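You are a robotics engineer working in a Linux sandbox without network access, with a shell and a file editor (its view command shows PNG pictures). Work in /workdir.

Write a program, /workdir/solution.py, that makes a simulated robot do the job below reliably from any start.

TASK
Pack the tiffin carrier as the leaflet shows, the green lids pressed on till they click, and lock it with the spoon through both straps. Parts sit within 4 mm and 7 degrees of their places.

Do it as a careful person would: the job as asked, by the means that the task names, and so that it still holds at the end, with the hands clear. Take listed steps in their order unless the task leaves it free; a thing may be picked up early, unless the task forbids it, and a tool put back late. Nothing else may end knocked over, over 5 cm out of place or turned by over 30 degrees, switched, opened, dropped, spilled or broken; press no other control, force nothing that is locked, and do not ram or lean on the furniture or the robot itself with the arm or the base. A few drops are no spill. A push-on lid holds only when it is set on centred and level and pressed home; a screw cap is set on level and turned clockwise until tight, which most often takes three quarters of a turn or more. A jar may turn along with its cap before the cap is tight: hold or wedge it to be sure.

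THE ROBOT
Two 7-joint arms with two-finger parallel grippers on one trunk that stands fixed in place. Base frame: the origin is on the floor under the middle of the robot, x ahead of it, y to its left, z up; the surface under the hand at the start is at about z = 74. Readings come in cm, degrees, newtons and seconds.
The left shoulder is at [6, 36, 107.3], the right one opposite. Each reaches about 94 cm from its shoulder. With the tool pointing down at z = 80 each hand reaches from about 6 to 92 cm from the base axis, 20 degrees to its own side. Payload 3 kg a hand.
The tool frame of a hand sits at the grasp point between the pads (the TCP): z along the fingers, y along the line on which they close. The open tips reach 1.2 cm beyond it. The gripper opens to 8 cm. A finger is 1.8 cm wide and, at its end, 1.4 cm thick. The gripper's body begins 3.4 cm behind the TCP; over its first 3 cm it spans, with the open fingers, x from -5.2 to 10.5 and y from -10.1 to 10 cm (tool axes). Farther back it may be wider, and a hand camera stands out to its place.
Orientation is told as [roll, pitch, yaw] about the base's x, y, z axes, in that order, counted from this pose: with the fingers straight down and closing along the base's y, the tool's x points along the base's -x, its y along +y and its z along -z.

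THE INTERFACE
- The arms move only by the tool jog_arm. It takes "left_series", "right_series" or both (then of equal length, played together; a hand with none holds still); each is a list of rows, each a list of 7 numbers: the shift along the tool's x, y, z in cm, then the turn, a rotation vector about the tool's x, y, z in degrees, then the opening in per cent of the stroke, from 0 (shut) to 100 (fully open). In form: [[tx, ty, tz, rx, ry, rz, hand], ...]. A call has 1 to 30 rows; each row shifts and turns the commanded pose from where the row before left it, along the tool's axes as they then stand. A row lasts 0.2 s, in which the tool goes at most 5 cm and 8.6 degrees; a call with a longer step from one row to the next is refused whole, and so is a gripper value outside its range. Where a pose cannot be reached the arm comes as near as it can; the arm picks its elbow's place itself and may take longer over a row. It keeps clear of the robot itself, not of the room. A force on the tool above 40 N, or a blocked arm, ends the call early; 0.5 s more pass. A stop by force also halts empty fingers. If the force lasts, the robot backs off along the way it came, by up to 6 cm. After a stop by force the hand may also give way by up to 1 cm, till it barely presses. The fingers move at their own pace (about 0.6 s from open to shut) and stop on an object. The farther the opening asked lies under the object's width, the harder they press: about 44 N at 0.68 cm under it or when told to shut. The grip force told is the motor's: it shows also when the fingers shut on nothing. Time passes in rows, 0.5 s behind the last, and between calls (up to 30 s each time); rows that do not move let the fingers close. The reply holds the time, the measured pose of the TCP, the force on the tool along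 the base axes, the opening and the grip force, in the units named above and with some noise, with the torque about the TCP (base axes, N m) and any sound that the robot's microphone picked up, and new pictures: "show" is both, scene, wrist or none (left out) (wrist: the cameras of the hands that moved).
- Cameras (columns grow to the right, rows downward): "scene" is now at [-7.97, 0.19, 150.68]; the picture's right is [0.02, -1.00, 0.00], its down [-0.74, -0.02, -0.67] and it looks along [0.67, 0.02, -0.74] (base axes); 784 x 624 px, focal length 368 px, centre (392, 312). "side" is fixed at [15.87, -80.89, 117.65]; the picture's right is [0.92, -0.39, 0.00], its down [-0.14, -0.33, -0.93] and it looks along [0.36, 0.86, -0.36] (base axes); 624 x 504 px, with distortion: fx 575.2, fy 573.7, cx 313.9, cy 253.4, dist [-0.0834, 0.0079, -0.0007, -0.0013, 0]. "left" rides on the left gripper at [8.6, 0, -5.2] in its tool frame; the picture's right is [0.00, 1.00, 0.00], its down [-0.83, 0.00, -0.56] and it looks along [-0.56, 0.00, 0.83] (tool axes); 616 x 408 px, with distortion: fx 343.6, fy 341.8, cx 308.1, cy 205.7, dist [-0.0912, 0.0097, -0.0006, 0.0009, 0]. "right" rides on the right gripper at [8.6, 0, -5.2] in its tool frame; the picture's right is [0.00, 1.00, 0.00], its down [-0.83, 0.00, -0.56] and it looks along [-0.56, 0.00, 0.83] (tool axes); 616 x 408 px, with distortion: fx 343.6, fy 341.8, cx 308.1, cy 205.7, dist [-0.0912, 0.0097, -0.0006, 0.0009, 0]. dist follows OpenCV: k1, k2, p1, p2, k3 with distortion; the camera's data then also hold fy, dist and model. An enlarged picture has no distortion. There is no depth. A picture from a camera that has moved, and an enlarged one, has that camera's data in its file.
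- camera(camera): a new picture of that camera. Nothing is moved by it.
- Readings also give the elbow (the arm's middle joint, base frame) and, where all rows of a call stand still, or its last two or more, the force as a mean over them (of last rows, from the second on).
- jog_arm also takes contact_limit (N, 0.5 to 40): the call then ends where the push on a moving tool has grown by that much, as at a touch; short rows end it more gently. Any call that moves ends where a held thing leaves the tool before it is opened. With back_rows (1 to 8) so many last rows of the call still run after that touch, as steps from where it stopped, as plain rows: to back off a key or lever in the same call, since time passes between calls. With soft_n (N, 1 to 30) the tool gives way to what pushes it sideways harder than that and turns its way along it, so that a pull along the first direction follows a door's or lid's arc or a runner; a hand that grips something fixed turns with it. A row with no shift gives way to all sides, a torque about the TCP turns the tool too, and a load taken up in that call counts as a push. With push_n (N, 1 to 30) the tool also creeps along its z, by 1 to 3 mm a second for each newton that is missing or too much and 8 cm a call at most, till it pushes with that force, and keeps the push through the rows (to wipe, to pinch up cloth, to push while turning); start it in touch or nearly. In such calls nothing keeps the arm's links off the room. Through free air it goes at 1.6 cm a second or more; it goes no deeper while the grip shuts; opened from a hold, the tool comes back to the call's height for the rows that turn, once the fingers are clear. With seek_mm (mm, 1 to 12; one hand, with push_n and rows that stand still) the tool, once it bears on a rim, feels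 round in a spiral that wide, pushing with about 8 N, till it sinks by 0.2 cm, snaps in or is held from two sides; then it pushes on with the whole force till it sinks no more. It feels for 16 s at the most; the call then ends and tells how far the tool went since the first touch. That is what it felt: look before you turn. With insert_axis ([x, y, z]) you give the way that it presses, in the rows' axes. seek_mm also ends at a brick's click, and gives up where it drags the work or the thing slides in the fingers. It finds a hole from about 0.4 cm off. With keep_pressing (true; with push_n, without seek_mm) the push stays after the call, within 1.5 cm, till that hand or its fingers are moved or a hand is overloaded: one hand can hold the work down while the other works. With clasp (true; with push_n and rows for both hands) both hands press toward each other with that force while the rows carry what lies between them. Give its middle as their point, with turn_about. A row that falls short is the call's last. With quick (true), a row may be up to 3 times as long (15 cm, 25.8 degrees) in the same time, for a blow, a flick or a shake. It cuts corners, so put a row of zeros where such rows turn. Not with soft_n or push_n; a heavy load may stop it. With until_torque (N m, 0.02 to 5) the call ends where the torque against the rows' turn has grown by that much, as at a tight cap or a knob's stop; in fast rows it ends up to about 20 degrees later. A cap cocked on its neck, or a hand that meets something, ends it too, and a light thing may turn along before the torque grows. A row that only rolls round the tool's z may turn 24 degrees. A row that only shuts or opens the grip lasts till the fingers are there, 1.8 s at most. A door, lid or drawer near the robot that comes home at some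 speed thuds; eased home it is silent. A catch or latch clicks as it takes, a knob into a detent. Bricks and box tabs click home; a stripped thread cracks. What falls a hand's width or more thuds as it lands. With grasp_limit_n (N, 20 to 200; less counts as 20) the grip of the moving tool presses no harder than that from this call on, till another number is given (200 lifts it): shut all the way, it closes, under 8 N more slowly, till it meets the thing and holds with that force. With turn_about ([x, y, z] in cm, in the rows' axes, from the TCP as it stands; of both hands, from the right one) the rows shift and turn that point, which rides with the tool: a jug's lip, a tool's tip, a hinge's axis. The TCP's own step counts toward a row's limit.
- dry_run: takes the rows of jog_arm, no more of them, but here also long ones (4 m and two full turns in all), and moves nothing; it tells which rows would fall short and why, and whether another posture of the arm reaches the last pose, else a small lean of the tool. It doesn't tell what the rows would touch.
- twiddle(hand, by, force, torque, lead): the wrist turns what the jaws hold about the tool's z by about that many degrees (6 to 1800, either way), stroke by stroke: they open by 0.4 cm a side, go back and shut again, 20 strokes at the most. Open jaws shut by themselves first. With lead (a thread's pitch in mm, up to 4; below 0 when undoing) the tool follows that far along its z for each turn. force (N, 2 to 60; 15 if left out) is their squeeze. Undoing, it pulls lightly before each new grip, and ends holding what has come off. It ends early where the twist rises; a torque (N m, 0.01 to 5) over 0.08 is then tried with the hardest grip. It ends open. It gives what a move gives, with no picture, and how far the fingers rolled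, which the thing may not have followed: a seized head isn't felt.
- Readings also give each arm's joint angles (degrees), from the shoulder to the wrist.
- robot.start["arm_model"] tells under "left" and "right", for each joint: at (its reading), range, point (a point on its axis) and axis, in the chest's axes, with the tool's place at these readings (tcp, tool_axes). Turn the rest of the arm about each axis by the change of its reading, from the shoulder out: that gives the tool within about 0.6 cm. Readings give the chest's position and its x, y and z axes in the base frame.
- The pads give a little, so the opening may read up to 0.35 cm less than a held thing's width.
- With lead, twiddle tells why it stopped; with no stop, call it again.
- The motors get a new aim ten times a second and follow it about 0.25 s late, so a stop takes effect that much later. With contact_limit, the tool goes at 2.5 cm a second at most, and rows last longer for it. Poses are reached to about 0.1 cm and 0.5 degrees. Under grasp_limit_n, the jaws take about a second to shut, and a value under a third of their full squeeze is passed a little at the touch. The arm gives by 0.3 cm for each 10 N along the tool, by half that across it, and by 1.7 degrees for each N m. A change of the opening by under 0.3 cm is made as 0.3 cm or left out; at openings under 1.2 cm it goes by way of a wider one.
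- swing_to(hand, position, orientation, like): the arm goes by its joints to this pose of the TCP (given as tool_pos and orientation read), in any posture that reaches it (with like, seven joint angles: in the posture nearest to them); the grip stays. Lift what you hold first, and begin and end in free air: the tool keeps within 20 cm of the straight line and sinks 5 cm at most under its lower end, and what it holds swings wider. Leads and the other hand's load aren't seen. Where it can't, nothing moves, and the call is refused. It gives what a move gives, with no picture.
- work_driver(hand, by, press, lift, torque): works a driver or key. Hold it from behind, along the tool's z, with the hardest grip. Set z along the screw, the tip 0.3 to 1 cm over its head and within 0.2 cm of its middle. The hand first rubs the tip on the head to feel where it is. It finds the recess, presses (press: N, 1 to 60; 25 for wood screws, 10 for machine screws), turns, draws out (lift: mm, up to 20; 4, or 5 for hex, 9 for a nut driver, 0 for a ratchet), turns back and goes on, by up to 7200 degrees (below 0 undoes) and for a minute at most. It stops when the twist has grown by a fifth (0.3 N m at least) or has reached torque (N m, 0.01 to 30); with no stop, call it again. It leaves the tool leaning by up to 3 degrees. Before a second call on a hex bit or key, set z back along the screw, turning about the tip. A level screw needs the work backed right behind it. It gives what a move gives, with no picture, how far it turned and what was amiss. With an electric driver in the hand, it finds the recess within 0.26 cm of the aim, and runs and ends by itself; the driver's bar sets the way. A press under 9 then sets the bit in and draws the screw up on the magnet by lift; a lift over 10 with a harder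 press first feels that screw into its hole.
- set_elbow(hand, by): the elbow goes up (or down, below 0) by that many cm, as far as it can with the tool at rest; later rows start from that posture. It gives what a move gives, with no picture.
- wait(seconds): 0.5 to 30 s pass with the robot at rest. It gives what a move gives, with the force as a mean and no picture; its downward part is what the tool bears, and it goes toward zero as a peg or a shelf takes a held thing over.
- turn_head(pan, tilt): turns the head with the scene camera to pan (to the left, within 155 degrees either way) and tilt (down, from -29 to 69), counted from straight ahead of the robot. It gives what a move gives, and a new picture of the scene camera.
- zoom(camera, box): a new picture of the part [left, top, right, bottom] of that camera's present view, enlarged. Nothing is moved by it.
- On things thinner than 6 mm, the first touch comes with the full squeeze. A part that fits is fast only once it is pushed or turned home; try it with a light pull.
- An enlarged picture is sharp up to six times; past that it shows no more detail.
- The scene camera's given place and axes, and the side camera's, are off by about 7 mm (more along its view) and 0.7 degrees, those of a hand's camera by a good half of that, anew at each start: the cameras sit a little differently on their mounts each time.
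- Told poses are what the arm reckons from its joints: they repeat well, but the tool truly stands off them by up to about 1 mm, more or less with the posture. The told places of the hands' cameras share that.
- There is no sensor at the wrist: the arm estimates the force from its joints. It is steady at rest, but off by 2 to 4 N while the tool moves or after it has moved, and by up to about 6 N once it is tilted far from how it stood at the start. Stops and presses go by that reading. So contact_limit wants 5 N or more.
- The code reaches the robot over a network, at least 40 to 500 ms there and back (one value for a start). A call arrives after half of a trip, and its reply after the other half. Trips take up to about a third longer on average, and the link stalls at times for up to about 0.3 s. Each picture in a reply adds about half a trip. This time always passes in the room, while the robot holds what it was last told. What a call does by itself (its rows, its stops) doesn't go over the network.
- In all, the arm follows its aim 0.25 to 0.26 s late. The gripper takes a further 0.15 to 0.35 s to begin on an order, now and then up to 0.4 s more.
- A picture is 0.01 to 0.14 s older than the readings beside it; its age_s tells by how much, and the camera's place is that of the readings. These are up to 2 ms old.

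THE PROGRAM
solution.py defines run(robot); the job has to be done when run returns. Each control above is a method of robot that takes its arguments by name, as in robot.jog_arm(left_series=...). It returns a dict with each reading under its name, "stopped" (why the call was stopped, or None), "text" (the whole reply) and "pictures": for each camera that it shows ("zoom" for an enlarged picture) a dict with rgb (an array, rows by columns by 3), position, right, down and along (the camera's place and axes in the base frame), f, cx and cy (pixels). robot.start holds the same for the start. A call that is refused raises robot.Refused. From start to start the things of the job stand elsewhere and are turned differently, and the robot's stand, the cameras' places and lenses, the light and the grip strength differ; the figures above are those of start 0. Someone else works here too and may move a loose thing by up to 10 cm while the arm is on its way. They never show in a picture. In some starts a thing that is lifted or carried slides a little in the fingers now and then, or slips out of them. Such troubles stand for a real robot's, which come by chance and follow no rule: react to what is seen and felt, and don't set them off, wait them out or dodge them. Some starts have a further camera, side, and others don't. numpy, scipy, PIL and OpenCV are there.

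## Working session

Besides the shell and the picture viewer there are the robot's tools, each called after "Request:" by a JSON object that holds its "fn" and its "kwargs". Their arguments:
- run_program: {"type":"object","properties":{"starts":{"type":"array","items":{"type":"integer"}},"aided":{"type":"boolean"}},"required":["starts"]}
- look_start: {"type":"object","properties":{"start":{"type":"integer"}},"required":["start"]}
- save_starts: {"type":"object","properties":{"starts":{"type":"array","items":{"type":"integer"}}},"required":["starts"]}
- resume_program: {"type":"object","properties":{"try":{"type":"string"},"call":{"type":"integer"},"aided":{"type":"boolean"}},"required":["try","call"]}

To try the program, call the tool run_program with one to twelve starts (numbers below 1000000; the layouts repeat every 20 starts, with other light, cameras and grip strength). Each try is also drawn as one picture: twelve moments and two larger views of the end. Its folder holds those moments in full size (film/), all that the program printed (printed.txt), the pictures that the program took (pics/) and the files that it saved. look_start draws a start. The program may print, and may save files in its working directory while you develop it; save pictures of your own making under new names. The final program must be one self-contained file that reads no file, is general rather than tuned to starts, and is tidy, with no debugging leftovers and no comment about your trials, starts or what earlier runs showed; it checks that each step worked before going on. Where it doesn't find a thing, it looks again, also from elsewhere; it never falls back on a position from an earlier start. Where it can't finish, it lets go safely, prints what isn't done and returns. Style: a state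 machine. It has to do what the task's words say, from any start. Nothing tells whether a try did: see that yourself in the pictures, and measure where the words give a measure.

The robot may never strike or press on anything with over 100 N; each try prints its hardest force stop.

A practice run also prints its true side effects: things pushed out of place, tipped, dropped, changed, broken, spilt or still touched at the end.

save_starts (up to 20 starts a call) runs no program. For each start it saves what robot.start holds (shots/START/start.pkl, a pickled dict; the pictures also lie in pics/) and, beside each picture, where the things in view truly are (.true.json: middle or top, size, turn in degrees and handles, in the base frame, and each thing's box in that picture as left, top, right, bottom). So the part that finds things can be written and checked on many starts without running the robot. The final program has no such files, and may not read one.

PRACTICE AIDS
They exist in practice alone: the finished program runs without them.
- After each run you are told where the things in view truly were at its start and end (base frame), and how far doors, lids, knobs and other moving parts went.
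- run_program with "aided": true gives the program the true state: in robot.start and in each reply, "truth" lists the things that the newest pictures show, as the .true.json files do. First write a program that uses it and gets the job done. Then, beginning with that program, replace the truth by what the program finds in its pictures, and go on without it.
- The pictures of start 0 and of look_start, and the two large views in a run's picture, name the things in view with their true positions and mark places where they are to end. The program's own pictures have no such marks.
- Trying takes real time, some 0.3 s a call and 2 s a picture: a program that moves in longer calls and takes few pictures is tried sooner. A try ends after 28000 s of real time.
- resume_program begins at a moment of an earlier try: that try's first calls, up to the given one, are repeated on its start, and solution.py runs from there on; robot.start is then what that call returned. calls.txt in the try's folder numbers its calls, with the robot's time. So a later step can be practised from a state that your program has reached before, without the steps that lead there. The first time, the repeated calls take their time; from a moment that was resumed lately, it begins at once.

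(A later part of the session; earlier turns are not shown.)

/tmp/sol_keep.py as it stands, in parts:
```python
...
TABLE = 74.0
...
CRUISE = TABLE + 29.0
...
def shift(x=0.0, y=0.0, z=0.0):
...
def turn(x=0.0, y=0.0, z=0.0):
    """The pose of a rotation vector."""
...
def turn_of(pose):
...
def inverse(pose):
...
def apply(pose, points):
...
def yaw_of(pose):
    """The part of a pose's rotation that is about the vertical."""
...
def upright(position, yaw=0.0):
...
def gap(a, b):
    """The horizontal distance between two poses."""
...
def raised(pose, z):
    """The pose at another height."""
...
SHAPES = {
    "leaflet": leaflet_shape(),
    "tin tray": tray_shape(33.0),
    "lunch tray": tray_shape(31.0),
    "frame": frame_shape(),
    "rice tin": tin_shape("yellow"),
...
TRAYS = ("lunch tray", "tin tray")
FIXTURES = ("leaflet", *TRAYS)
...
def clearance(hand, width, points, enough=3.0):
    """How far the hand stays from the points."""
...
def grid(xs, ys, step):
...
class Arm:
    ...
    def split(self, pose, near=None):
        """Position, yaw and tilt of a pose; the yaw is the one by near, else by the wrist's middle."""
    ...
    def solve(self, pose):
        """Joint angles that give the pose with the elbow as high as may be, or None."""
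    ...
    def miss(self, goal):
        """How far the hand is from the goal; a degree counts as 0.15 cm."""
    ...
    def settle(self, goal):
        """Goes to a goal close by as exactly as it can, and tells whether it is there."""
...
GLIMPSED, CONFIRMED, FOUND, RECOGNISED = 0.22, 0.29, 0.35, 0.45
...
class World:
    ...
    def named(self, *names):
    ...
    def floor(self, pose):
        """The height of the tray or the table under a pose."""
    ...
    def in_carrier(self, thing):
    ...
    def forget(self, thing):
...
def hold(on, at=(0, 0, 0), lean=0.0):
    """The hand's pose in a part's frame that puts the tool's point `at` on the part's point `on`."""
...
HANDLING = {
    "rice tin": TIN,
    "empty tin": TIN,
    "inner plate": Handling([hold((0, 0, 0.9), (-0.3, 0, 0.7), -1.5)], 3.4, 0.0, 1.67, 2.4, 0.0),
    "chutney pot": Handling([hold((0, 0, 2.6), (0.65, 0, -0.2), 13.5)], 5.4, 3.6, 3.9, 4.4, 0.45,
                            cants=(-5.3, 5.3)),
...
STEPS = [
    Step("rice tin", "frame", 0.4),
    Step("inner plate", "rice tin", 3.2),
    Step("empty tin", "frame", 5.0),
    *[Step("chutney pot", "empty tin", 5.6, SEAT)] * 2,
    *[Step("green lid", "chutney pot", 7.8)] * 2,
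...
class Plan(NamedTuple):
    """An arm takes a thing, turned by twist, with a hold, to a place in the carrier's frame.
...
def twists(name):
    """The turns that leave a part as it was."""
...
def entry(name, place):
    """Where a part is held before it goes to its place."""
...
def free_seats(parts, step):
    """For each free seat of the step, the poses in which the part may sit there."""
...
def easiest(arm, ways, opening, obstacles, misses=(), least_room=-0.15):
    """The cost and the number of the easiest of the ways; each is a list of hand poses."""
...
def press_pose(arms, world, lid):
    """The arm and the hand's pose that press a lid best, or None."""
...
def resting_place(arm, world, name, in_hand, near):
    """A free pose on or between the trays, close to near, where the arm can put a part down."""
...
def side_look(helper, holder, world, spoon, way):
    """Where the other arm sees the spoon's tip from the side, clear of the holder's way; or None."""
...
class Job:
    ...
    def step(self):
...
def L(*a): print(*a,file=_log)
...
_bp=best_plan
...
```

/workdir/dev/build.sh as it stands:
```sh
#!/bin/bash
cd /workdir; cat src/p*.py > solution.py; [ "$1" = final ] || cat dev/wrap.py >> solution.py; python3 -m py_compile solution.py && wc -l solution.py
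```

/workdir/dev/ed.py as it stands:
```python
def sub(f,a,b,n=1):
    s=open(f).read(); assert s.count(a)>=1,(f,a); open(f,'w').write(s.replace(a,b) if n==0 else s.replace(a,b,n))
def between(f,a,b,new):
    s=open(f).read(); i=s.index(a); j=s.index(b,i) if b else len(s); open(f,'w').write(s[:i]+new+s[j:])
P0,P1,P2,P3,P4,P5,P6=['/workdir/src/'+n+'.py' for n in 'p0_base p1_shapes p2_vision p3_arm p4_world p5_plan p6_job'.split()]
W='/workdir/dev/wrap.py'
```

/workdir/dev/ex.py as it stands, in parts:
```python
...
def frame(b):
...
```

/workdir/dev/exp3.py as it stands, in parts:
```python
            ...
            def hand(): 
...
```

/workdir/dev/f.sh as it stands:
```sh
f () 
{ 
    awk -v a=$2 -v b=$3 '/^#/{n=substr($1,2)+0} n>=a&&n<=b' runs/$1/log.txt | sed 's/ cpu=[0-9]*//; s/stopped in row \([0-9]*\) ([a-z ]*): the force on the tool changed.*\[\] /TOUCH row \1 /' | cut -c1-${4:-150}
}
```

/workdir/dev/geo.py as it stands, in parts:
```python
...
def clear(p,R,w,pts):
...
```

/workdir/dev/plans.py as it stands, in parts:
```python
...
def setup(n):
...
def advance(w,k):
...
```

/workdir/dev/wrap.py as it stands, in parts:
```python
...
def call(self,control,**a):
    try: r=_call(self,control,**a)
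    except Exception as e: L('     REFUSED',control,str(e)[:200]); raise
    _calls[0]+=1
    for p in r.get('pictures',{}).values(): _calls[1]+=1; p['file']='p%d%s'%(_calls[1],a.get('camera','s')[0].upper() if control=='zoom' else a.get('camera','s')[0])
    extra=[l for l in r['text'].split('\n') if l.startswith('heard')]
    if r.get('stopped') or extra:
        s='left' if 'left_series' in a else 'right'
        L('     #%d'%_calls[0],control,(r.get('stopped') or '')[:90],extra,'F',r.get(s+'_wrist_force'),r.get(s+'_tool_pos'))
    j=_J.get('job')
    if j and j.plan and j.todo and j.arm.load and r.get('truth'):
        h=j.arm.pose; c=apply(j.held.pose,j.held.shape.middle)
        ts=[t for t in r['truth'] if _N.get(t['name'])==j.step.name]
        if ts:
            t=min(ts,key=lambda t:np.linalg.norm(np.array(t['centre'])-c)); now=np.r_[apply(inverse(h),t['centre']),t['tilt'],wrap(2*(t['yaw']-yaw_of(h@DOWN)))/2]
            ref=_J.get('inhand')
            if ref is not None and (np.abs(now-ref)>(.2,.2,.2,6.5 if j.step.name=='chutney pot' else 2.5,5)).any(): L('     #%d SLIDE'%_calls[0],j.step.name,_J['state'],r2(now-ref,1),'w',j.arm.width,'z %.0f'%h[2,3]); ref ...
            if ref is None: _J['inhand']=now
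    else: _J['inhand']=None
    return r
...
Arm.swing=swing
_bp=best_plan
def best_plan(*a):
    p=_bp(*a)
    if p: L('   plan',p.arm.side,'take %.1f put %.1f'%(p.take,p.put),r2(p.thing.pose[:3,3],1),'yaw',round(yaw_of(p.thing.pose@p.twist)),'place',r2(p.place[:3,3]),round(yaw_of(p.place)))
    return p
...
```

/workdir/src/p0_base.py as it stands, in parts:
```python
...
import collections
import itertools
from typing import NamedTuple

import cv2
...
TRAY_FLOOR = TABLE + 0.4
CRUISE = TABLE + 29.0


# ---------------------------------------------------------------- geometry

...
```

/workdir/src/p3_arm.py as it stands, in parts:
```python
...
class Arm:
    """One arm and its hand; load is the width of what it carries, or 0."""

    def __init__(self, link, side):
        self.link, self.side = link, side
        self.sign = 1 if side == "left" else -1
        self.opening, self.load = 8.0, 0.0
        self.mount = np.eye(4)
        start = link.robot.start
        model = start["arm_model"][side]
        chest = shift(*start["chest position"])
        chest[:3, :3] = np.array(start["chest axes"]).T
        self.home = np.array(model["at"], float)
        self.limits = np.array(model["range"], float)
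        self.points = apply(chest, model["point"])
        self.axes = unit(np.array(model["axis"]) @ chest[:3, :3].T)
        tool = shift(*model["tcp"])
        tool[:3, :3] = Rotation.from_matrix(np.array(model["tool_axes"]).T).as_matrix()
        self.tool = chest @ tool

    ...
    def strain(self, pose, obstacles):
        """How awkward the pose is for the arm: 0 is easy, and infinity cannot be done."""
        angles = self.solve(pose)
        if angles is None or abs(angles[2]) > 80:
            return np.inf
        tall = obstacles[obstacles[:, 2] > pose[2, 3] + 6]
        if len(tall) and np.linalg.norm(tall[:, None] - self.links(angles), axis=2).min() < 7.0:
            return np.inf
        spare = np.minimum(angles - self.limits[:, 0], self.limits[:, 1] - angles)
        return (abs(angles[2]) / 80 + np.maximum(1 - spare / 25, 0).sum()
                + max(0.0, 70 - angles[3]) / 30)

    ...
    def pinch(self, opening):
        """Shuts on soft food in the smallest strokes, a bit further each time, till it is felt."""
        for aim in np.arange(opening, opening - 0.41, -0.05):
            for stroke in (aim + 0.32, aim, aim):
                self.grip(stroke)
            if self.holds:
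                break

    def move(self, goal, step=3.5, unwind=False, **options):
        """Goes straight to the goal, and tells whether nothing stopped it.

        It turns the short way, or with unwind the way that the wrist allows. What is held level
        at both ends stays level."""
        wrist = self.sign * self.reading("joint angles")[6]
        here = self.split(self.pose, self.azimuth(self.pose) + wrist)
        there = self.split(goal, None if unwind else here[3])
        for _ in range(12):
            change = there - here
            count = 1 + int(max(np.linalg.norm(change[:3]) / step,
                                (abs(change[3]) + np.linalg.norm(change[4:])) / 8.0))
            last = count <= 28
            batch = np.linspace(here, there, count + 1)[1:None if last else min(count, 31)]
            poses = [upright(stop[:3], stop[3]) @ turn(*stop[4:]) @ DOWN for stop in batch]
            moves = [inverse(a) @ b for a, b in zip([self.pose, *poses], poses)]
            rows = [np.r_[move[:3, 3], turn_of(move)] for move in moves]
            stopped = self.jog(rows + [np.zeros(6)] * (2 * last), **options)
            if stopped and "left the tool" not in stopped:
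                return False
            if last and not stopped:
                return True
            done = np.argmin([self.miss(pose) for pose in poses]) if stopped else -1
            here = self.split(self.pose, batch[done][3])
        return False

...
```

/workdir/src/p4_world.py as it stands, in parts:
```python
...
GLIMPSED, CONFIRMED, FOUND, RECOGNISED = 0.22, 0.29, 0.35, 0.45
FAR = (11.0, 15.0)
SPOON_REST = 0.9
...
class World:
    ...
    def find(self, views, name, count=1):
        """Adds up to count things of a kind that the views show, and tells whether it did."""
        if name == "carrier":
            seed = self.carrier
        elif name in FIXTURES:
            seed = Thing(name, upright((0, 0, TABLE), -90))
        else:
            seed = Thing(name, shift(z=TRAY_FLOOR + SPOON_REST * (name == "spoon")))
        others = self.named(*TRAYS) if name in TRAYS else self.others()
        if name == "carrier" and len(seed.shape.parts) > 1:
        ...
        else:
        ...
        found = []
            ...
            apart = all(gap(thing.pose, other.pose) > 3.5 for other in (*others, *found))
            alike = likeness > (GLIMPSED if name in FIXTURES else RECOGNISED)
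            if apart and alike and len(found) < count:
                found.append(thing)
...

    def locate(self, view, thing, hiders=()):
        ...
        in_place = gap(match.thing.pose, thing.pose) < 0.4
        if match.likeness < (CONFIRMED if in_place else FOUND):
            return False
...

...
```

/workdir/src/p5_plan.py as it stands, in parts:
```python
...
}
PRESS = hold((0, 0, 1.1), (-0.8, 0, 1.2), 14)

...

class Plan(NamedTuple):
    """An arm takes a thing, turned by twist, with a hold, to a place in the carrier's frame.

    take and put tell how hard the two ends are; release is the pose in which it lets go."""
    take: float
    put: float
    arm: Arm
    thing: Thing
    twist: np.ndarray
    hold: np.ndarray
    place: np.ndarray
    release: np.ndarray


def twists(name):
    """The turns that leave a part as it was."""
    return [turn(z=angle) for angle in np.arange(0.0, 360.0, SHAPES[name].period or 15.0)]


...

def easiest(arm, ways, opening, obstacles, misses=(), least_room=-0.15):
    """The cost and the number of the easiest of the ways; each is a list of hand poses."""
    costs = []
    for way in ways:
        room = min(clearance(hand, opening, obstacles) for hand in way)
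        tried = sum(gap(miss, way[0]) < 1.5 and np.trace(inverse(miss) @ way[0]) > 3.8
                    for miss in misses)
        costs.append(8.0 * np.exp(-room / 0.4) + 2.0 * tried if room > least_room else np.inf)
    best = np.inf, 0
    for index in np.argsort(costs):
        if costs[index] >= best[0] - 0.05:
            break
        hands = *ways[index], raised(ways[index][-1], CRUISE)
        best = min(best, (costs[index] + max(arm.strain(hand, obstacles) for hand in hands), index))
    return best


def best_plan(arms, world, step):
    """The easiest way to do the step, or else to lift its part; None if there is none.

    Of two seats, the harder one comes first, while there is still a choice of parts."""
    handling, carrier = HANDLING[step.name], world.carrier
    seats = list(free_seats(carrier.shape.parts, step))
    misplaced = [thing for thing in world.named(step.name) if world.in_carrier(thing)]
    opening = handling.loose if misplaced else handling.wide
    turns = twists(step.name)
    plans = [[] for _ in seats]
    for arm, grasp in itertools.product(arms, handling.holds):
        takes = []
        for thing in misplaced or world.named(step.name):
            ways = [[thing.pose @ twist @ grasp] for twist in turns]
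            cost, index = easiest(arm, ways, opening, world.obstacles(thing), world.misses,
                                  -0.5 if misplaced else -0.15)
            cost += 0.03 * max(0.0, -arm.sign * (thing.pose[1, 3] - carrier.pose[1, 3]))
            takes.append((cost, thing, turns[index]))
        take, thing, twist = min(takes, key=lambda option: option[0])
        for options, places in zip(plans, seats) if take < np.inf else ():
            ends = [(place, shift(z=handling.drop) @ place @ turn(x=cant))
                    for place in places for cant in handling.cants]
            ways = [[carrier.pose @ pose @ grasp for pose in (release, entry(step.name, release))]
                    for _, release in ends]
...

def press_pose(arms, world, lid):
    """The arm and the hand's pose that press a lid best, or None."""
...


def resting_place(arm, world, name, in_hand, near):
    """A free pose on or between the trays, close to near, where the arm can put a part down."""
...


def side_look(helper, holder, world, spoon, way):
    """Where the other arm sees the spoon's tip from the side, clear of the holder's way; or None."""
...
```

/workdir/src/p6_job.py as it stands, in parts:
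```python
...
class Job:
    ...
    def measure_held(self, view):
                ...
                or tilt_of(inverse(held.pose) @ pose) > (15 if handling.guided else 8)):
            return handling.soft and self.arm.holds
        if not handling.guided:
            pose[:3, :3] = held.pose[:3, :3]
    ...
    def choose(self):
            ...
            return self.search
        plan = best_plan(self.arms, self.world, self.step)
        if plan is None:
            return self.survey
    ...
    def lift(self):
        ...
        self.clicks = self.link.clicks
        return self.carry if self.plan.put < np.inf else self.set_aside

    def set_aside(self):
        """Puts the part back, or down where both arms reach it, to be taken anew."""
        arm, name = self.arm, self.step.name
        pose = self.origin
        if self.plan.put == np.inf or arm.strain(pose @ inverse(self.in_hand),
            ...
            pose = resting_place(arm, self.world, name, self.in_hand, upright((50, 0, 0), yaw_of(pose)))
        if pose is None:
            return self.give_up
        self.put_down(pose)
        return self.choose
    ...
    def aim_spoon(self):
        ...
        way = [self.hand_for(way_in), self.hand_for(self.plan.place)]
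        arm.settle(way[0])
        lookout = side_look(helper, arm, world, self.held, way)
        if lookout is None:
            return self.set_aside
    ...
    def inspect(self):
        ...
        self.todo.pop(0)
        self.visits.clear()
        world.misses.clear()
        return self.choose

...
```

```bash
cd /workdir && cat > /tmp/e.py <<'E'
from ed import *
# arm: remembers poses that it could not reach
sub(P3,'''    """One arm and its hand; load is the width of what it carries, or 0."""''',
'''    """One arm and its hand.

    load is the width of what it carries, or 0; barred are poses that it has fallen short of."""''')
sub(P3,"        self.opening, self.load = 8.0, 0.0\n        self.mount","        self.opening, self.load, self.barred = 8.0, 0.0, []\n        self.mount")
sub(P3,'''        angles = self.solve(pose)
        if angles is None or abs(angles[2]) > 80:
            return np.inf
''','''        angles = self.solve(pose)
        if (angles is None or abs(angles[2]) > 80
                or any(alike(pose, other, 2.0, 6.0) for other in self.barred)):
            return np.inf
''')
sub(P3,'''            if last and not stopped:
                return True
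''','''            if last and not stopped:
                if "out of reach" in self.link.state["text"] and self.miss(goal) > 0.25:
                    self.barred.append(goal)
                return True
''')
sub(P3,'''            if self.holds:
                break
''','''            if self.holds and self.width < opening - 0.03:
                break
''')
sub(P0,'''

DOWN = ''','''

def alike(a, b, distance, angle):
    """Whether two poses, their heights aside, are within that distance and angle."""
    return gap(a, b) < distance and np.linalg.norm(turn_of(inverse(a) @ b)) < angle


DOWN = ''')
sub(P0,"CRUISE = TABLE + 29.0\n","CRUISE = TABLE + 29.0\n# With the hand at this height the wrist is level with the shoulder, and closest to it.\nCRAMPED = TABLE + 12.0\n")
# world: a spoon has to show more clearly
sub(P4,"FAR = (11.0, 15.0)","# Any pale, straight edge looks a little like the spoon's shaft.\nDOUBT = {\"spoon\": 0.22}\nFAR = (11.0, 15.0)")
sub(P4,'''            alike = likeness > (GLIMPSED if name in FIXTURES else RECOGNISED)
            if apart and alike and len(found) < count:''','''            clear = likeness - DOUBT.get(name, 0) > (GLIMPSED if name in FIXTURES else RECOGNISED)
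            if apart and clear and len(found) < count:''')
sub(P4,"if match.likeness < (CONFIRMED if in_place else FOUND):","if match.likeness - DOUBT.get(thing.name, 0) < (CONFIRMED if in_place else FOUND):")
# planning
between(P5,"def easiest(","def press_pose(",'''def easiest(arm, ways, opening, obstacles, misses=(), least_room=-0.15):
    """The cost and the number of the easiest of the ways; each is a list of hand poses."""
    costs = []
    for way in ways:
        room = min(clearance(hand, opening, obstacles) for hand in way)
        tried = sum(alike(miss, way[0], 1.5, 26.0) for miss in misses)
        costs.append(8.0 * np.exp(-room / 0.4) + 2.0 * tried if room > least_room else np.inf)
    best = np.inf, 0
    for index in np.argsort(costs):
        if costs[index] >= best[0] - 0.05:
            break
        end = ways[index][-1]
        hands = *ways[index], raised(end, max(end[2, 3], CRAMPED)), raised(end, CRUISE)
        strain = max(arm.strain(hand, obstacles) for hand in hands)
        best = min(best, (costs[index] + strain, index))
    return best


def easiest_take(arm, world, name, grasp):
    """The cost, the thing and the twist with which the arm best takes a part with that hold.

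    A part that lies badly in the carrier has to come out first."""
    misplaced = [thing for thing in world.named(name) if world.in_carrier(thing)]
    opening = HANDLING[name].loose if misplaced else HANDLING[name].wide
    turns, takes = twists(name), []
    for thing in misplaced or world.named(name):
        ways = [[thing.pose @ twist @ grasp] for twist in turns]
        cost, index = easiest(arm, ways, opening, world.obstacles(thing), world.misses,
                              -0.5 if misplaced else -0.15)
        cost += 0.03 * max(0.0, -arm.sign * (thing.pose[1, 3] - world.carrier.pose[1, 3]))
        takes.append((cost, thing, turns[index]))
    return min(takes, key=lambda option: option[0])


def best_plan(arms, world, step):
    """The easiest way to do the step in one go, or None.

    Of two seats, the harder one comes first, while there is still a choice of parts."""
    handling, carrier = HANDLING[step.name], world.carrier
    seats = list(free_seats(carrier.shape.parts, step))
    obstacles = world.obstacles(*filter(world.in_carrier, world.named(step.name)))
    plans = [[] for _ in seats]
    for arm, grasp in itertools.product(arms, handling.holds):
        take, thing, twist = easiest_take(arm, world, step.name, grasp)
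        for options, places in zip(plans, seats) if take < np.inf else ():
            ends = [(place, shift(z=handling.drop) @ place @ turn(x=cant))
                    for place in places for cant in handling.cants]
            ways = [[carrier.pose @ pose @ grasp for pose in (release, entry(step.name, release))]
                    for _, release in ends]
            put, index = easiest(arm, ways, handling.loose, obstacles, world.misses)
            if put < np.inf:
                options.append(Plan(take + put, arm, thing, twist, grasp, *ends[index]))
    best = sorted((min(options, key=cost_of) for options in plans if options), key=cost_of)
    return next(iter(best if step.name == "spoon" else best[::-1]), None)


def rescue_plan(arms, world, step):
    """The easiest way just to lift a part that lies out of reach or hemmed in, or None."""
    holds = list(HANDLING[step.name].holds)
    for _, y, z in {tuple(apply(grasp, PAD).round(1)) for grasp in holds}:
        holds += [hold((0, y, z), PAD, lean) for lean in (-22, -11, 0, 30)]
    place = next(free_seats(world.carrier.shape.parts, step))[0]
    plans = []
    for arm, grasp in itertools.product(arms, holds):
        take, thing, twist = easiest_take(arm, world, step.name, grasp)
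        plans.append(Plan(take, arm, thing, twist, grasp, place, place, False))
    return min((plan for plan in plans if plan.cost < np.inf), key=cost_of, default=None)


''')
between(P5,"class Plan(","def twists(",'''class Plan(NamedTuple):
    """An arm takes a thing, turned by twist, with a hold, to a place in the carrier's frame.

    release is the pose in which it lets go. Unless it is direct, it only sets the thing aside."""
    cost: float
    arm: Arm
    thing: Thing
    twist: np.ndarray
    hold: np.ndarray
    place: np.ndarray
    release: np.ndarray
    direct: bool = True


cost_of = operator.attrgetter("cost")


''')
sub(P0,"import itertools\n","import itertools\nimport operator\n")
sub(P5,"PRESS = hold(","PAD = (0, 0, 0.5)\nPRESS = hold(")
between(P5,"def resting_place(","def side_look(",'''def resting_place(arms, holder, world, name, in_hand):
    """A free pose on or between the trays where a part can be put down for both arms, or None."""
    trays = np.vstack([tray.room for tray in world.named(*TRAYS)] or [np.zeros((1, 3))])
    handling, obstacles = HANDLING[name], world.obstacles()
    taken = cKDTree(obstacles[:, :2])
    middle = np.array([50.0, 0.0, 0.0])
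    spots = grid(*np.c_[trays.min(axis=0) + 5, trays.max(axis=0) - 5][:2], 2.0)
    for spot in sorted(spots, key=lambda spot: np.linalg.norm(spot - middle)):
        for yaw in range(0, 360, 45):
            pose = upright(spot + (0, 0, world.floor(shift(*spot))), yaw)
            if taken.query(apply(pose, SHAPES[name].room[::5])[:, :2])[0].min() < 3.0:
                continue
            needs = [(holder, [[pose @ inverse(in_hand)]])]
            needs += [(arm, [[pose @ twist @ grasp] for twist in twists(name)])
                      for arm in arms for grasp in handling.holds]
            if all(easiest(arm, ways, handling.wide, obstacles)[0] < 2.0 for arm, ways in needs):
                return pose
    return None


''')
sub(P6,"        plan = best_plan(self.arms, self.world, self.step)\n","        plan = (best_plan(self.arms, self.world, self.step)\n                or rescue_plan(self.arms, self.world, self.step))\n")
sub(P6,"return self.carry if self.plan.put < np.inf else self.set_aside","return self.carry if self.plan.direct else self.set_aside")
between(P6,"        arm, name = self.arm, self.step.name\n        pose = self.origin","        if pose is None:\n            return self.give_up\n        self.put_down",'''        arm, pose = self.arm, self.origin
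        if not self.plan.direct or arm.strain(pose @ inverse(self.in_hand),
                                              self.world.obstacles()) == np.inf:
            pose = resting_place(self.arms, arm, self.world, self.step.name, self.in_hand)
''')
sub(P6,'''            return handling.soft and self.arm.holds
''','''            if handling.soft and not self.arm.holds:
                raise Slipped
            return handling.soft
''')
sub(P6,'''        arm.settle(way[0])
        lookout = side_look(helper, arm, world, self.held, way)
        if lookout is None:''','''        lookout = side_look(helper, arm, world, self.held, way) if arm.settle(way[0]) else None
        if lookout is None:''')
sub(P6,'''        world.misses.clear()
''','''        for record in (world.misses, *(arm.barred for arm in self.arms)):
            record.clear()
''')
sub(P6,"        self.visits.clear()\n        for record in (world.misses,","        for record in (self.visits, world.misses,")
sub(W,"""    if p: L('   plan',p.arm.side,'take %.1f put %.1f'%(p.take,p.put),""","""    if p: L('   plan',p.arm.side,'cost %.1f'%p.cost,'' if p.direct else 'RESCUE','lean %.0f'%turn_of(p.hold@DOWN)[1],""")
sub(W,"_bp=best_plan\ndef best_plan(*a):\n    p=_bp(*a)\n","_bp=best_plan; _rp=rescue_plan\ndef rescue_plan(*a): print('rescue',end='; '); return best_plan(*a,f=_rp)\ndef best_plan(*a,f=_bp):\n    p=f(*a)\n")
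sub(W,"    extra=[l for l in r['text'].split('\\n') if l.startswith('heard')]","    extra=[l[-90:] for l in r['text'].split('\\n') if l.startswith('heard') or 'out of reach' in l]")
E
PYTHONPATH=dev python3 /tmp/e.py && dev/build.sh && grep -n "plan\.put\|plan\.take" src/*.py; grep -h "out of reach" -r runs/026*/log.txt | head -3
cat > dev/t12.py <<'E'
from plans import *
for n in range(20):
    arms,w=setup(n); advance(w,12); step=STEPS[12]; t=time.time()
    p=best_plan(arms,w,step) or rescue_plan(arms,w,step)
    print(n,[x.name for x in w.things],p and (p.arm.side,round(p.cost,1),p.direct,round(turn_of(p.hold@DOWN)[1])),end=' ')
    r=resting_place(arms,p.arm,w,'spoon',inverse(p.hold)) if not w.forget(p.thing) else 0
    print(r is not None and (r[:3,3].round(1),round(yaw_of(r))),'%.1fs'%(time.time()-t))
E
cd dev; python3 t12.py
```

```text
2059 solution.py
0 ['carrier', 'spoon', 'lunch tray', 'tin tray', 'leaflet'] ('right', np.float64(3.5), True, -18) (array([42.5, -0.2, 74. ]), 180) 0.6s
1 ['carrier', 'spoon', 'tin tray', 'lunch tray', 'leaflet'] ('right', np.float64(4.4), True, -18) (array([44.8, 12.8, 74.4]), 0) 0.6s
2 ['carrier', 'spoon', 'tin tray', 'lunch tray', 'leaflet'] ('right', np.float64(3.6), True, -18) (array([47.7, 14.6, 74.4]), 0) 0.7s
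3 ['carrier', 'spoon', 'lunch tray', 'leaflet'] ('right', np.float64(3.7), True, -18) (array([ 37.8, -36.2,  74.4]), -45) 0.6s
4 ['carrier', 'spoon', 'tin tray', 'lunch tray', 'leaflet'] ('right', np.float64(3.2), True, -18) (array([49.7, -0.6, 74. ]), -135) 0.3s
5 ['carrier', 'spoon', 'lunch tray', 'tin tray', 'leaflet'] ('right', np.float64(3.6), True, -18) (array([54.8,  2.8, 74.4]), 180) 0.4s
6 ['carrier', 'spoon', 'lunch tray', 'tin tray', 'leaflet'] ('right', np.float64(9.0), True, 0) (array([49.8,  7.8, 74.4]), 180) 0.4s
7 ['carrier', 'spoon', 'lunch tray', 'tin tray', 'leaflet'] ('right', np.float64(3.4), True, -18) (array([47.1,  1.1, 74. ]), 135) 0.3s
8 ['carrier', 'spoon', 'tin tray', 'lunch tray', 'leaflet'] ('right', np.float64(4.0), True, -18) (array([50.8, 11.8, 74.4]), 0) 0.4s
9 ['carrier', 'spoon', 'lunch tray', 'tin tray', 'leaflet'] ('right', np.float64(3.6), True, -18) (array([47.2,  0.8, 74. ]), -45) 0.3s
10 ['carrier', 'spoon', 'lunch tray', 'tin tray', 'leaflet'] ('right', np.float64(5.3), True, -18) (array([39.8, 12.8, 74.4]), 0) 0.9s
11 ['carrier', 'spoon', 'lunch tray', 'tin tray', 'leaflet'] ('right', np.float64(4.1), True, -18) (array([43.8,  0.8, 74. ]), 180) 0.4s
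12 ['carrier', 'spoon', 'lunch tray', 'tin tray', 'leaflet'] ('right', np.float64(3.4), True, -18) (array([46.6,  7.8, 74.4]), 0) 0.4s
13 ['carrier', 'spoon', 'lunch tray', 'tin tray', 'leaflet'] ('right', np.float64(3.7), True, -18) (array([44.8,  3.8, 74.4]), 0) 0.5s
14 ['carrier', 'spoon', 'tin tray', 'lunch tray', 'leaflet'] ('right', np.float64(3.2), True, -18) (array([50.8,  2.8, 74.4]), 0) 0.3s
15 ['carrier', 'spoon', 'lunch tray', 'tin tray', 'leaflet'] ('right', np.float64(3.5), True, -18) (array([43. ,  6.8, 74. ]), 180) 0.7s
16 ['carrier', 'spoon', 'lunch tray', 'leaflet'] ('right', np.float64(5.1), True, -18) (array([ 37.8, -20.2,  74.4]), 0) 1.1s
17 ['carrier', 'spoon', 'lunch tray', 'leaflet'] ('right', np.float64(5.7), True, -9) (array([ 40.8, -28.2,  74.4]), 0) 0.8s
18 ['carrier', 'spoon', 'tin tray', 'lunch tray', 'leaflet'] ('right', np.float64(3.5), True, -18) (array([48.6, -4.2, 74. ]), 180) 0.2s
19 ['carrier', 'spoon', 'tin tray', 'lunch tray', 'leaflet'] ('right', np.float64(4.0), True, -18) (array([46.3,  5.6, 74. ]), 180) 0.6s
```

```bash
cd /workdir/dev && cat > t13.py <<'E'
from plans import *
rng=np.random.default_rng(0)
R={'rice tin':5.5,'inner plate':4.95,'empty tin':5.5,'chutney pot':1.96,'green lid':2.3,'idli':2.25,'tiffin lid':5.55,'handle':1.6}
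for k in (1,3,6,7,9,10,11):
    step=STEPS[k]; res=[]
    for trial in range(14):
        n=rng.choice([0,1,2,4,5,6,7,8,9,10,11,12,13,14,15,18,19]); arms,w=setup(n); advance(w,k)
        th=w.named(step.name)[0]
        for o in w.named(step.name)[1:]: w.forget(o)
        for _ in range(300):
            a=rng.uniform(0,6.28); d=5.6+R[step.name]+rng.uniform(0.1,2.5)
            p=shift(*(w.carrier.pose[:3,3]+d*np.array([np.cos(a),np.sin(a),0]))); p[2,3]=w.floor(p); th.pose=p@turn(z=rng.uniform(0,360))
            if cKDTree(w.obstacles(th)[:,:2]).query(th.room[:,:2])[0].min()>0.25: break
        else: continue
        pl=best_plan(arms,w,step) or rescue_plan(arms,w,step)
        res.append('%.1f:%s'%(d-5.6-R[step.name],'NONE' if pl is None else 'd%.0f'%pl.cost if pl.direct else 'r%.0f/%.0f'%(pl.cost,turn_of(pl.hold@DOWN)[1])))
    print(step.name,res,flush=True)
E
timeout 550 python3 t13.py
```

```text
inner plate ['1.9:d5', '1.9:d2', '2.2:NONE', '2.0:d3', '1.0:NONE', '1.0:d3', '2.0:r0/30', '0.9:d2', '1.4:d3', '1.1:d3', '1.7:d4', '2.1:d2', '1.5:d3', '1.0:d3']
chutney pot ['1.8:d11', '0.6:d10', '2.1:r2/30', '2.1:d7', '0.5:r5/30', '1.1:d7', '0.3:d7', '0.5:d17', '2.1:NONE', '1.6:d6', '1.4:d7', '0.4:d6', '1.8:d7', '1.3:d6']
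green lid ['2.1:d8', '0.7:r3/30', '1.7:d12', '1.5:r4/-22', '2.2:NONE', '1.3:r11/-22', '1.4:NONE', '2.0:NONE', '1.4:d11', '1.6:d14', '1.0:d10', '1.1:NONE', '2.4:r4/-22', '1.3:r11/30']
empty tin ['2.1:d1', '1.1:NONE', '1.5:d1', '2.3:d0', '2.2:d0', '2.1:d1', '2.5:d0', '0.6:d1', '2.4:d0', '1.9:d0', '1.7:d0', '2.5:NONE', '2.0:d0', '2.2:d0']
idli ['0.3:NONE', '1.2:r2/-22', '1.4:r2/-22', '1.9:r2/-22', '1.0:r3/-22', '1.6:NONE', '1.5:r2/-22', '1.5:r2/-22', '0.7:NONE', '1.7:r1/-22', '1.7:d18', '2.2:r2/-22', '1.6:r8/-22', '1.3:r3/-22']
tiffin lid ['2.4:NONE', '1.0:d2', '2.1:d0', '1.5:d1', '1.5:d0', '0.6:d3', '2.4:d0', '1.7:d1', '1.6:NONE', '1.7:d0', '1.5:d0', '1.0:d0', '2.0:d0', '1.1:d1']
handle ['1.8:NONE', '0.9:NONE', '2.2:NONE', '1.4:NONE', '1.6:NONE', '1.2:NONE', '1.4:NONE', '0.8:NONE', '2.4:NONE', '1.4:NONE', '1.2:NONE', '1.1:NONE', '2.4:NONE', '1.6:NONE']
```

Request:
{"fn": "run_program", "kwargs": {"starts": [43,46,50]}}

```text
start 43: the program ran to its end; ended at 1287 s after 656 calls; force stops 1, the hardest at 41 N; side effects: none; picture: runs/029_start43/film.png
truly, at the start (base frame, cm): tiffin carrier frame middle [50.1, -17.9, 83.3], turned 94.0 degrees; rice tin middle [36.5, 2.4, 77.0], turned -93.0 degrees; small inner plate middle [54.0, -54.5, 75.2], turned -90.0 degrees; empty tiffin tin middle [37.3, 18.8, 77.0], turned -93.0 degrees; empty tiffin tin middle [52.1, 1.6, 77.0], turned -93.0 degrees; tiffin lid middle [52.8, 18.0, 75.6], turned -93.0 degrees; tiffin handle middle [57.3, -39.7, 77.3], turned -103.0 degrees; long locking spoon middle [33.3, -45.8, 75.7], turned -90.0 degrees; chutney pot middle [40.3, -34.7, 75.7], turned -90.0 degrees; small white idli middle [44.0, -50.6, 75.5], turned -179.0 degrees; chutney pot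 middle [40.3, -42.2, 75.7], turned -90.0 degrees; small white idli middle [41.8, -57.2, 75.5], turned -90.0 degrees; green pot lid middle [48.1, -34.7, 74.9], turned -90.0 degrees; green pot lid middle [48.7, -43.2, 74.9], turned -70.0 degrees; lunch tray middle [44.8, -45.7, 74.9], turned -90.0 degrees; tin tray middle [44.7, 10.2, 74.7], turned -93.0 degrees
truly, at the end (base frame, cm): tiffin carrier frame middle [50.1, -18.0, 83.3], turned 87.0 degrees; rice tin middle [50.2, -18.1, 77.0], turned -93.0 degrees; small inner plate middle [50.1, -18.0, 78.0], turned -64.0 degrees; empty tiffin tin middle [50.2, -18.1, 86.2], turned -94.0 degrees; empty tiffin tin middle [50.2, -18.1, 81.6], turned -94.0 degrees; tiffin lid middle [50.3, -18.1, 89.4], turned 158.0 degrees; tiffin handle middle [50.1, -18.0, 93.7], turned -94.0 degrees; long locking spoon middle [49.9, -20.2, 91.1], turned -94.0 degrees; chutney pot middle [50.2, -20.6, 80.9], turned -108.0 degrees; small white idli middle [50.4, -15.6, 85.3], turned 38.0 degrees; chutney pot middle [50.5, -15.5, 80.9], turned -122.0 degrees; small white idli middle [50.0, -20.6, 85.3], turned 86.0 degrees; green pot lid middle [50.2, -20.6, 82.3], turned 54.0 degrees; green pot lid middle [50.5, -15.5, 82.2], turned -43.0 degrees; yellow t-shirt middle [50.4, 56.7, 76.8], its own corners (two of the hem, then the upper outer ends) [[48.1, 51.6, 74.1], [42.6, 61.8, 74.2], [42.2, 61.1, 74.2], [55.1, 54.3, 74.1]], the middle of its top edge [56.2, 61.5, 74.5], 19% lying open; lunch tray middle [44.8, -45.7, 74.9], turned -90.0 degrees
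search rice tin #44; unjam rice tin #83; recover chutney pot #192; search chutney pot #194; unjam tiffin lid #529; unjam tiffin lid #541; The carrier is packed and locked.
t=1287 cpu=97 calls=656

start 46: the program ran to its end; ended at 1120 s after 622 calls; force stops 0; side effects: none; picture: runs/029_start46/film.png
truly, at the start (base frame, cm): tiffin carrier frame middle [53.8, -10.6, 83.3], turned 19.0 degrees; rice tin middle [37.4, 10.2, 77.0], turned -93.0 degrees; small inner plate middle [54.0, -44.5, 75.2], turned -90.0 degrees; empty tiffin tin middle [38.3, 26.5, 77.0], turned -93.0 degrees; empty tiffin tin middle [53.0, 9.3, 77.0], turned -93.0 degrees; tiffin lid middle [53.8, 25.7, 75.6], turned -93.0 degrees; tiffin handle middle [55.8, -28.9, 77.3], turned -90.0 degrees; long locking spoon middle [33.3, -35.8, 75.7], turned -90.0 degrees; chutney pot middle [40.3, -24.7, 75.7], turned -90.0 degrees; small white idli middle [41.8, -39.7, 75.5], turned -90.0 degrees; chutney pot middle [40.3, -32.2, 75.7], turned -90.0 degrees; small white idli middle [41.8, -47.2, 75.5], turned -90.0 degrees; green pot lid middle [48.1, -24.7, 74.9], turned -90.0 degrees; green pot lid middle [48.1, -32.2, 74.9], turned -90.0 degrees; lunch tray middle [44.8, -35.7, 74.9], turned -90.0 degrees; tin tray middle [45.6, 17.9, 74.7], turned -93.0 degrees
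truly, at the end (base frame, cm): tiffin carrier frame middle [53.8, -10.5, 83.3], turned 20.0 degrees; rice tin middle [53.7, -10.5, 77.0], turned 20.0 degrees; small inner plate middle [53.9, -10.5, 78.0], turned -130.0 degrees; empty tiffin tin middle [53.7, -10.6, 86.2], turned 20.0 degrees; empty tiffin tin middle [53.8, -10.5, 81.6], turned -161.0 degrees; tiffin lid middle [53.7, -10.5, 89.4], turned -107.0 degrees; tiffin handle middle [53.7, -10.5, 93.7], turned -160.0 degrees; long locking spoon middle [51.5, -11.4, 91.1], turned -160.0 degrees; chutney pot middle [56.3, -9.6, 80.9], turned 5.0 degrees; small white idli middle [51.3, -11.4, 85.3], turned -115.0 degrees; chutney pot middle [51.4, -11.3, 80.9], turned -41.0 degrees; small white idli middle [56.0, -9.7, 85.3], turned -161.0 degrees; green pot lid middle [56.3, -9.6, 82.3], turned 4.0 degrees; green pot lid middle [51.4, -11.3, 82.3], turned 50.0 degrees; yellow t-shirt middle [50.4, 66.7, 76.8], its own corners (two of the hem, then the upper outer ends) [[48.1, 61.6, 74.1], [42.6, 71.8, 74.2], [42.2, 71.1, 74.2], [55.1, 64.3, 74.1]], the middle of its top edge [56.2, 71.5, 74.5], 19% lying open; lunch tray middle [44.8, -35.7, 74.9], turned -90.0 degrees
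recover tiffin lid #464; search tiffin lid #466; rescue; set_aside spoon #559; The carrier is packed and locked.
t=1120 cpu=93 calls=622

start 50: the program ran to its end; ended at 1187 s after 596 calls; force stops 0; side effects: none; picture: runs/029_start50/film.png
truly, at the start (base frame, cm): tiffin carrier frame middle [50.5, -4.5, 83.3], turned -108.0 degrees; rice tin middle [37.0, 14.1, 77.0], turned -90.0 degrees; small inner plate middle [54.0, -39.5, 75.2], turned -90.0 degrees; empty tiffin tin middle [37.0, 30.5, 77.0], turned -90.0 degrees; empty tiffin tin middle [51.8, 17.2, 77.0], turned -94.0 degrees; tiffin lid middle [53.3, 32.9, 75.6], turned 110.0 degrees; tiffin handle middle [55.8, -23.9, 77.3], turned -90.0 degrees; long locking spoon middle [33.3, -30.8, 75.7], turned -90.0 degrees; chutney pot middle [40.3, -19.7, 75.7], turned -90.0 degrees; small white idli middle [41.8, -34.7, 75.5], turned -90.0 degrees; chutney pot middle [40.5, -25.6, 75.7], turned -171.0 degrees; small white idli middle [41.8, -42.2, 75.5], turned -90.0 degrees; green pot lid middle [48.1, -19.7, 74.9], turned -90.0 degrees; green pot lid middle [48.1, -27.2, 74.9], turned -90.0 degrees; lunch tray middle [44.8, -30.7, 74.9], turned -90.0 degrees; tiffin leaflet middle [76.5, -5.0, 87.3], turned -95.0 degrees
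truly, at the end (base frame, cm): tiffin carrier frame middle [50.5, -4.5, 83.3], turned -108.0 degrees; rice tin middle [50.5, -4.5, 77.0], turned -107.0 degrees; small inner plate middle [50.6, -4.5, 78.0], turned -81.0 degrees; empty tiffin tin middle [50.6, -4.5, 86.2], turned -107.0 degrees; empty tiffin tin middle [50.6, -4.4, 81.6], turned -108.0 degrees; tiffin lid middle [50.7, -4.5, 89.4], turned -86.0 degrees; tiffin handle middle [50.5, -4.4, 93.7], turned -107.0 degrees; long locking spoon middle [49.8, -6.6, 91.1], turned -107.0 degrees; chutney pot middle [51.4, -1.8, 80.9], turned -118.0 degrees; small white idli middle [51.4, -2.1, 85.3], turned 43.0 degrees; chutney pot middle [49.8, -6.8, 80.9], turned -68.0 degrees; small white idli middle [49.9, -6.9, 85.3], turned 73.0 degrees; green pot lid middle [49.8, -6.8, 82.3], turned 28.0 degrees; green pot lid middle [51.4, -1.8, 82.2], turned -51.0 degrees; yellow t-shirt middle [50.4, 71.7, 76.8], its own corners (two of the hem, then the upper outer ends) [[48.1, 66.6, 74.1], [42.6, 76.8, 74.2], [42.2, 76.1, 74.2], [55.1, 69.3, 74.1]], the middle of its top edge [56.2, 76.5, 74.5], 19% lying open
recover tiffin lid #474; search tiffin lid #476; The carrier is packed and locked.
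t=1187 cpu=88 calls=596
```

```bash
cd /workdir && source dev/f.sh; f 029_start43 70 100 150; echo ...; f 029_start43 505 560 150; echo; f 029_start46 540 622 150
```

```text
#78 t=152 LOWER rice tin
   feel 0.04 miss 0.12 F [0.3, -1.8, -3.7]
     #82 jog_arm TOUCH row 7 F [0.8, 1.1, -0.6] [44.82, -18.24, 79.63]
     #83 jog_arm TOUCH row 4 F [0.9, 0.0, -1.5] [44.82, -18.25, 79.6]
   feel 0.42 miss 0.43 F [0.9, 0.0, -1.5]
#83 t=167 UNJAM rice tin
#85 t=176 ALIGN rice tin
   free ['p26l'] rice tin L0.61 d [0.02,-0.03,-0.3] [0.0,-0.1,-1.4] 
   loc p26l carrier L0.55 q0.55 n316 d [0.12,-0.11,-0.0] -3.1  
   free ['p27l'] rice tin L0.61 d [0.03,-0.05,-0.04] [-0.3,-0.1,-0.2] 
   loc p27l carrier L0.59 q0.59 n320 d [-0.01,0.01,0.0] -0.1  
#92 t=184 LOWER rice tin
   feel 0.03 miss 0.07 F [-0.3, -3.3, -3.0]
   feel 0.19 miss 0.19 F [0.7, -1.4, -1.1]
#96 t=200 RELEASE rice tin
   grip 1.6 1.54 0.0 F [0.7, -1.3, -0.3]
#99 t=208 INSPECT rice tin
   loc p28l carrier L0.60 q0.60 n395 d [-0.04,0.01,-0.01] -1.2  
   loc p29l carrier L0.45 q0.45 n334 d [0.17,0.18,-0.01] -0.7  
   free ['p28l', 'p29l'] rice tin L0.72 d [0.02,0.08,-0.07] [0.7,0.2,-0.1] 
...
#505 t=1003 CHOOSE tiffin lid
   plan left cost 0.1  lean 0 [52.9,18.0,74.4] yaw 0 place [0.16,0.11,14.2] -15
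#506 t=1008 APPROACH tiffin lid
   loc p98l tiffin lid L0.82 q0.86 n152 d [0.01,0.18,0.01] -0.0  
   loc p99l tiffin lid L0.86 q0.86 n313 d [-0.01,-0.01,-0.05] -0.0  
#512 t=1017 GRASP tiffin lid
   feel 0.02 miss 0.06 F [-1.2, -2.0, -0.7]
   grip 0.0 2.27 43.0 F [-1.2, -1.9, -0.8]
#518 t=1029 LIFT tiffin lid
#519 t=1032 CARRY tiffin lid
   free ['p100l'] tiffin lid L0.40 d [-0.06,0.02,-0.11] [0.2,0.1,0.0] 
   loc p100l carrier L0.43 q0.43 n747 d [0.1,0.17,0.03] -0.1  
#522 t=1039 ALIGN tiffin lid
   free ['p101l'] tiffin lid L0.51 d [0.04,-0.02,0.04] [-0.1,-0.0,-0.0] 
   loc p101l carrier L0.34 q0.34 n631 d [-0.01,0.15,0.01] 0.8  
#526 t=1048 LOWER tiffin lid
   feel 0.03 miss 0.05 F [0.7, -3.1, 0.0]
     #528 jog_arm TOUCH row 5 F [0.8, -1.5, -3.0] [50.47, -18.13, 93.27]
     #529 jog_arm TOUCH row 2 F [0.3, -0.1, -0.1] [50.45, -18.21, 93.19]
   feel 2.70 miss 2.70 F [0.3, -0.1, -0.1]
#529 t=1054 UNJAM tiffin lid
#530 t=1056 ALIGN tiffin lid
   free ['p102l'] tiffin lid L0.49 d [0.34,0.02,0.05] [-0.2,-12.8,0.0] 
   loc p102l carrier L0.38 q0.38 n637 d [0.01,0.0,-0.0] 0.1  
   free ['p103l'] tiffin lid L0.64 d [-0.03,0.01,-0.02] [0.1,-0.0,0.0] 
   loc p103l carrier L0.37 q0.37 n498 d [-0.02,0.05,0.0] 0.3  
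#538 t=1068 LOWER tiffin lid
   feel -0.09 miss 0.09 F [0.0, 1.0, -1.8]
     #540 jog_arm TOUCH row 5 F [0.1, 0.0, -0.9] [50.39, -18.38, 92.73]
     #541 jog_arm TOUCH row 3 F [-0.1, 1.1, -1.7] [50.4, -18.39, 92.7]
   feel 2.20 miss 2.21 F [-0.1, 1.1, -1.7]
#541 t=1074 UNJAM tiffin lid
#542 t=1076 ALIGN tiffin lid
   free ['p104l'] tiffin lid L0.59 d [-0.0,-0.01,-0.04] [0.0,0.3,-0.0] 
   loc p104l carrier L0.37 q0.37 n543 d [-0.01,0.09,-0.0] 0.8  
#549 t=1087 LOWER tiffin lid
   feel 0.04 miss 0.08 F [2.1, -1.6, -0.9]
     #551 jog_arm TOUCH row 3 F [1.8, -2.0, -1.5] [50.55, -18.49, 94.26]
     #552 jog_arm TOUCH row 2 F [0.9, -2.5, -2.2] [50.53, -18.53, 94.13]
   feel 3.60 miss 3.60 F [0.9, -2.5, -2.2]
#552 t=1092 UNJAM tiffin lid
#553 t=1094 ALIGN tiffin lid
   free ['p105l'] tiffin lid L0.66 d [0.02,0.03,-0.01] [0.1,-2.5,-0.0] 
   loc p105l carrier L0.37 q0.37 n473 d [-0.01,-0.06,0.0] -0.6  
   free ['p106l'] tiffin lid L0.68 d [0.01,-0.03,0.01] [-0.0,0.0,-0.0] 
   loc p106l carrier L0.38 q0.38 n442 d [-0.0,0.02,0.0] 0.2  

#545 t=978 GRASP spoon
     #546 jog_arm  ["m can: row 3 (row 3: the arm would meet the robot's body; short by 1.1 cm and 0.0 degrees)"] F [-0.1, -1.7, 0.5] [33.28, -43.31, 
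     #547 jog_arm  ["m can: row 1 (row 1: the arm would meet the robot's body; short by 1.2 cm and 0.0 degrees)"] F [0.0, -1.7, 0.4] [33.29, -43.31, 8
     #548 jog_arm  ["m can: row 1 (row 1: the arm would meet the robot's body; short by 1.2 cm and 0.0 degrees)"] F [-0.1, -1.7, 0.4] [33.29, -43.31, 
#549 t=986 CHOOSE spoon
   plan right cost 3.3 RESCUE lean 30 [33.3,-43.3,75.3] yaw 90 place [-9.7,0.0,16.78] 0
#549 t=986 APPROACH spoon
   loc p105r spoon L0.86 q0.86 n224 d [-0.03,0.01,0.01] 0.0  
   loc p106r spoon L0.85 q0.85 n182 d [0.01,0.02,0.0] -0.1  
#554 t=992 GRASP spoon
   feel -0.02 miss 0.06 F [-1.7, -1.4, -1.8]
   grip 0.0 2.85 39.5 F [-1.7, -1.9, -1.1]
#558 t=1000 LIFT spoon
#559 t=1002 SET_ASIDE spoon
     #564 jog_arm TOUCH row 6 F [1.2, -1.6, 1.0] [49.32, 8.1, 75.88]
     #565 jog_arm TOUCH row 3 F [0.3, -1.7, 1.1] [49.33, 7.99, 75.87]
   feel 0.45 miss 0.46 F [0.3, -1.7, 1.1]
   grip 4.2 4.15 0.0 F [0.3, -1.7, 1.0]
#567 t=1024 CHOOSE spoon
   plan left cost 0.6  lean -9 [49.6,8.1,74.4] yaw 180 place [-9.7,0.0,16.78] 0
#568 t=1027 APPROACH spoon
   loc p107l spoon L0.84 q0.84 n200 d [0.04,-0.0,0.0] -0.0  
   loc p107l carrier L0.54 q0.54 n776 d [-0.02,0.04,0.08] 0.6  
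   loc p108l spoon L0.91 q0.91 n313 d [-0.01,-0.01,-0.0] -0.3  
#574 t=1038 GRASP spoon
   feel 0.07 miss 0.10 F [1.5, -1.3, -0.8]
   grip 0.0 2.88 40.7 F [1.5, -1.2, -0.7]
#580 t=1049 LIFT spoon
#581 t=1051 CARRY spoon
   loc p109l carrier L0.49 q0.49 n557 d [0.26,-0.04,-0.03] -0.3  
#584 t=1060 ALIGN spoon
#586 t=1065 AIM_SPOON spoon
   free ['p110R', 'p111l'] spoon L0.76 d [-0.03,0.03,0.13] [1.2,1.1,-0.1] 
   free ['p112R', 'p113l'] spoon L0.75 d [0.03,0.02,-0.01] [0.8,-0.2,-0.1] 
   free ['p114R', 'p115l'] spoon L0.77 d [-0.09,-0.03,0.01] [-0.1,0.1,0.0] 
#605 t=1085 THREAD spoon
   feel 0.02 miss 0.07 F [-1.5, -0.9, 0.5]
   feel 0.02 miss 0.04 F [0.3, -0.4, 1.9]
   feel 0.04 miss 0.07 F [1.0, -0.1, 3.0]
#612 t=1100 RELEASE spoon
   grip 4.2 4.25 0.1 F [0.7, -0.1, 2.2]
#616 t=1108 INSPECT spoon
   loc p118l carrier L0.46 q0.46 n707 d [0.24,-0.0,-0.02] -0.4  
   loc p119l carrier L0.50 q0.50 n677 d [0.0,0.0,0.03] 0.5  
   free ['p118l', 'p119l'] spoon L0.70 d [-0.22,-0.15,-0.07] [-0.3,0.1,0.8] 
#621 t=1116 CHOOSE 
#621 t=1116 FINISH 
```

```bash
cd /workdir && for r in runs/02[0-9]_start*; do [ -f $r/log.txt ] || continue; a=$(grep -A1 "CHOOSE tiffin lid" $r/log.txt | grep plan | head -1 | sed 's/.*place//'); echo "$(basename $r) $a unjams: $(grep UNJAM $r/log.txt | sed 's/.*UNJAM//' | sort | uniq -c | tr '\n' ' ' | tr -s ' ')"; done
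```

```text
020_start1  unjams: 
020_start3  [0.06,-0.0,14.2] -45 unjams: 
020_start4  unjams: 
020_start5  unjams: 
020_start6  unjams: 
020_start7  unjams: 
020_start8  [-0.05,-0.1,14.2] 15 unjams: 
020_start9  unjams: 
023_start10  unjams: 
023_start11  unjams: 
023_start12  [-0.12,0.1,14.2] 0 unjams: 
023_start4  unjams: 
023_start5  [0.08,-0.01,14.2] -45 unjams: 
023_start7  [0.06,-0.03,14.2] 0 unjams:  2 handle 1 rice tin 
023_start8  unjams: 
023_start9  unjams:  1 empty tin 
024_start13  [0.12,-0.02,14.2] 135 unjams: 
024_start14  [-0.01,-0.09,14.2] 90 unjams: 
024_start15  [-0.08,-0.07,14.2] -15 unjams: 
024_start16  [0.06,0.03,14.2] 0 unjams: 
024_start17  [-0.01,-0.05,14.2] -15 unjams: 
024_start18  unjams: 
024_start19  [-0.05,-0.09,14.2] 15 unjams: 
024_start24  [0.01,-0.11,14.2] 150 unjams: 
024_start29  [0.07,-0.02,14.2] -45 unjams: 
024_start30  [-0.14,-0.03,14.2] -165 unjams: 
026_start40  [-0.04,0.02,14.2] 15 unjams: 
026_start41  [0.1,-0.01,14.2] 150 unjams: 
026_start42  [-0.13,-0.05,14.2] -150 unjams: 
026_start43  [0.19,-0.04,14.2] -15 unjams:  1 empty tin 
026_start44  [-0.07,0.01,14.2] 135 unjams: 
026_start45  [-0.1,0.04,14.2] -15 unjams: 
026_start46  [-0.03,-0.1,14.2] 135 unjams: 
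026_start47  [0.0,0.01,14.2] 0 unjams: 
026_start48  [0.01,0.02,14.2] 135 unjams: 
026_start49  [-0.01,0.0,14.2] -45 unjams:  1 empty tin 
026_start50  unjams: 
026_start51  [0.02,-0.03,14.2] 15 unjams: 
029_start43  [0.16,0.11,14.2] -15 unjams:  1 rice tin 3 tiffin lid 
029_start46  [-0.07,0.03,14.2] -30 unjams: 
029_start50  [0.05,-0.1,14.2] 180 unjams: 
```

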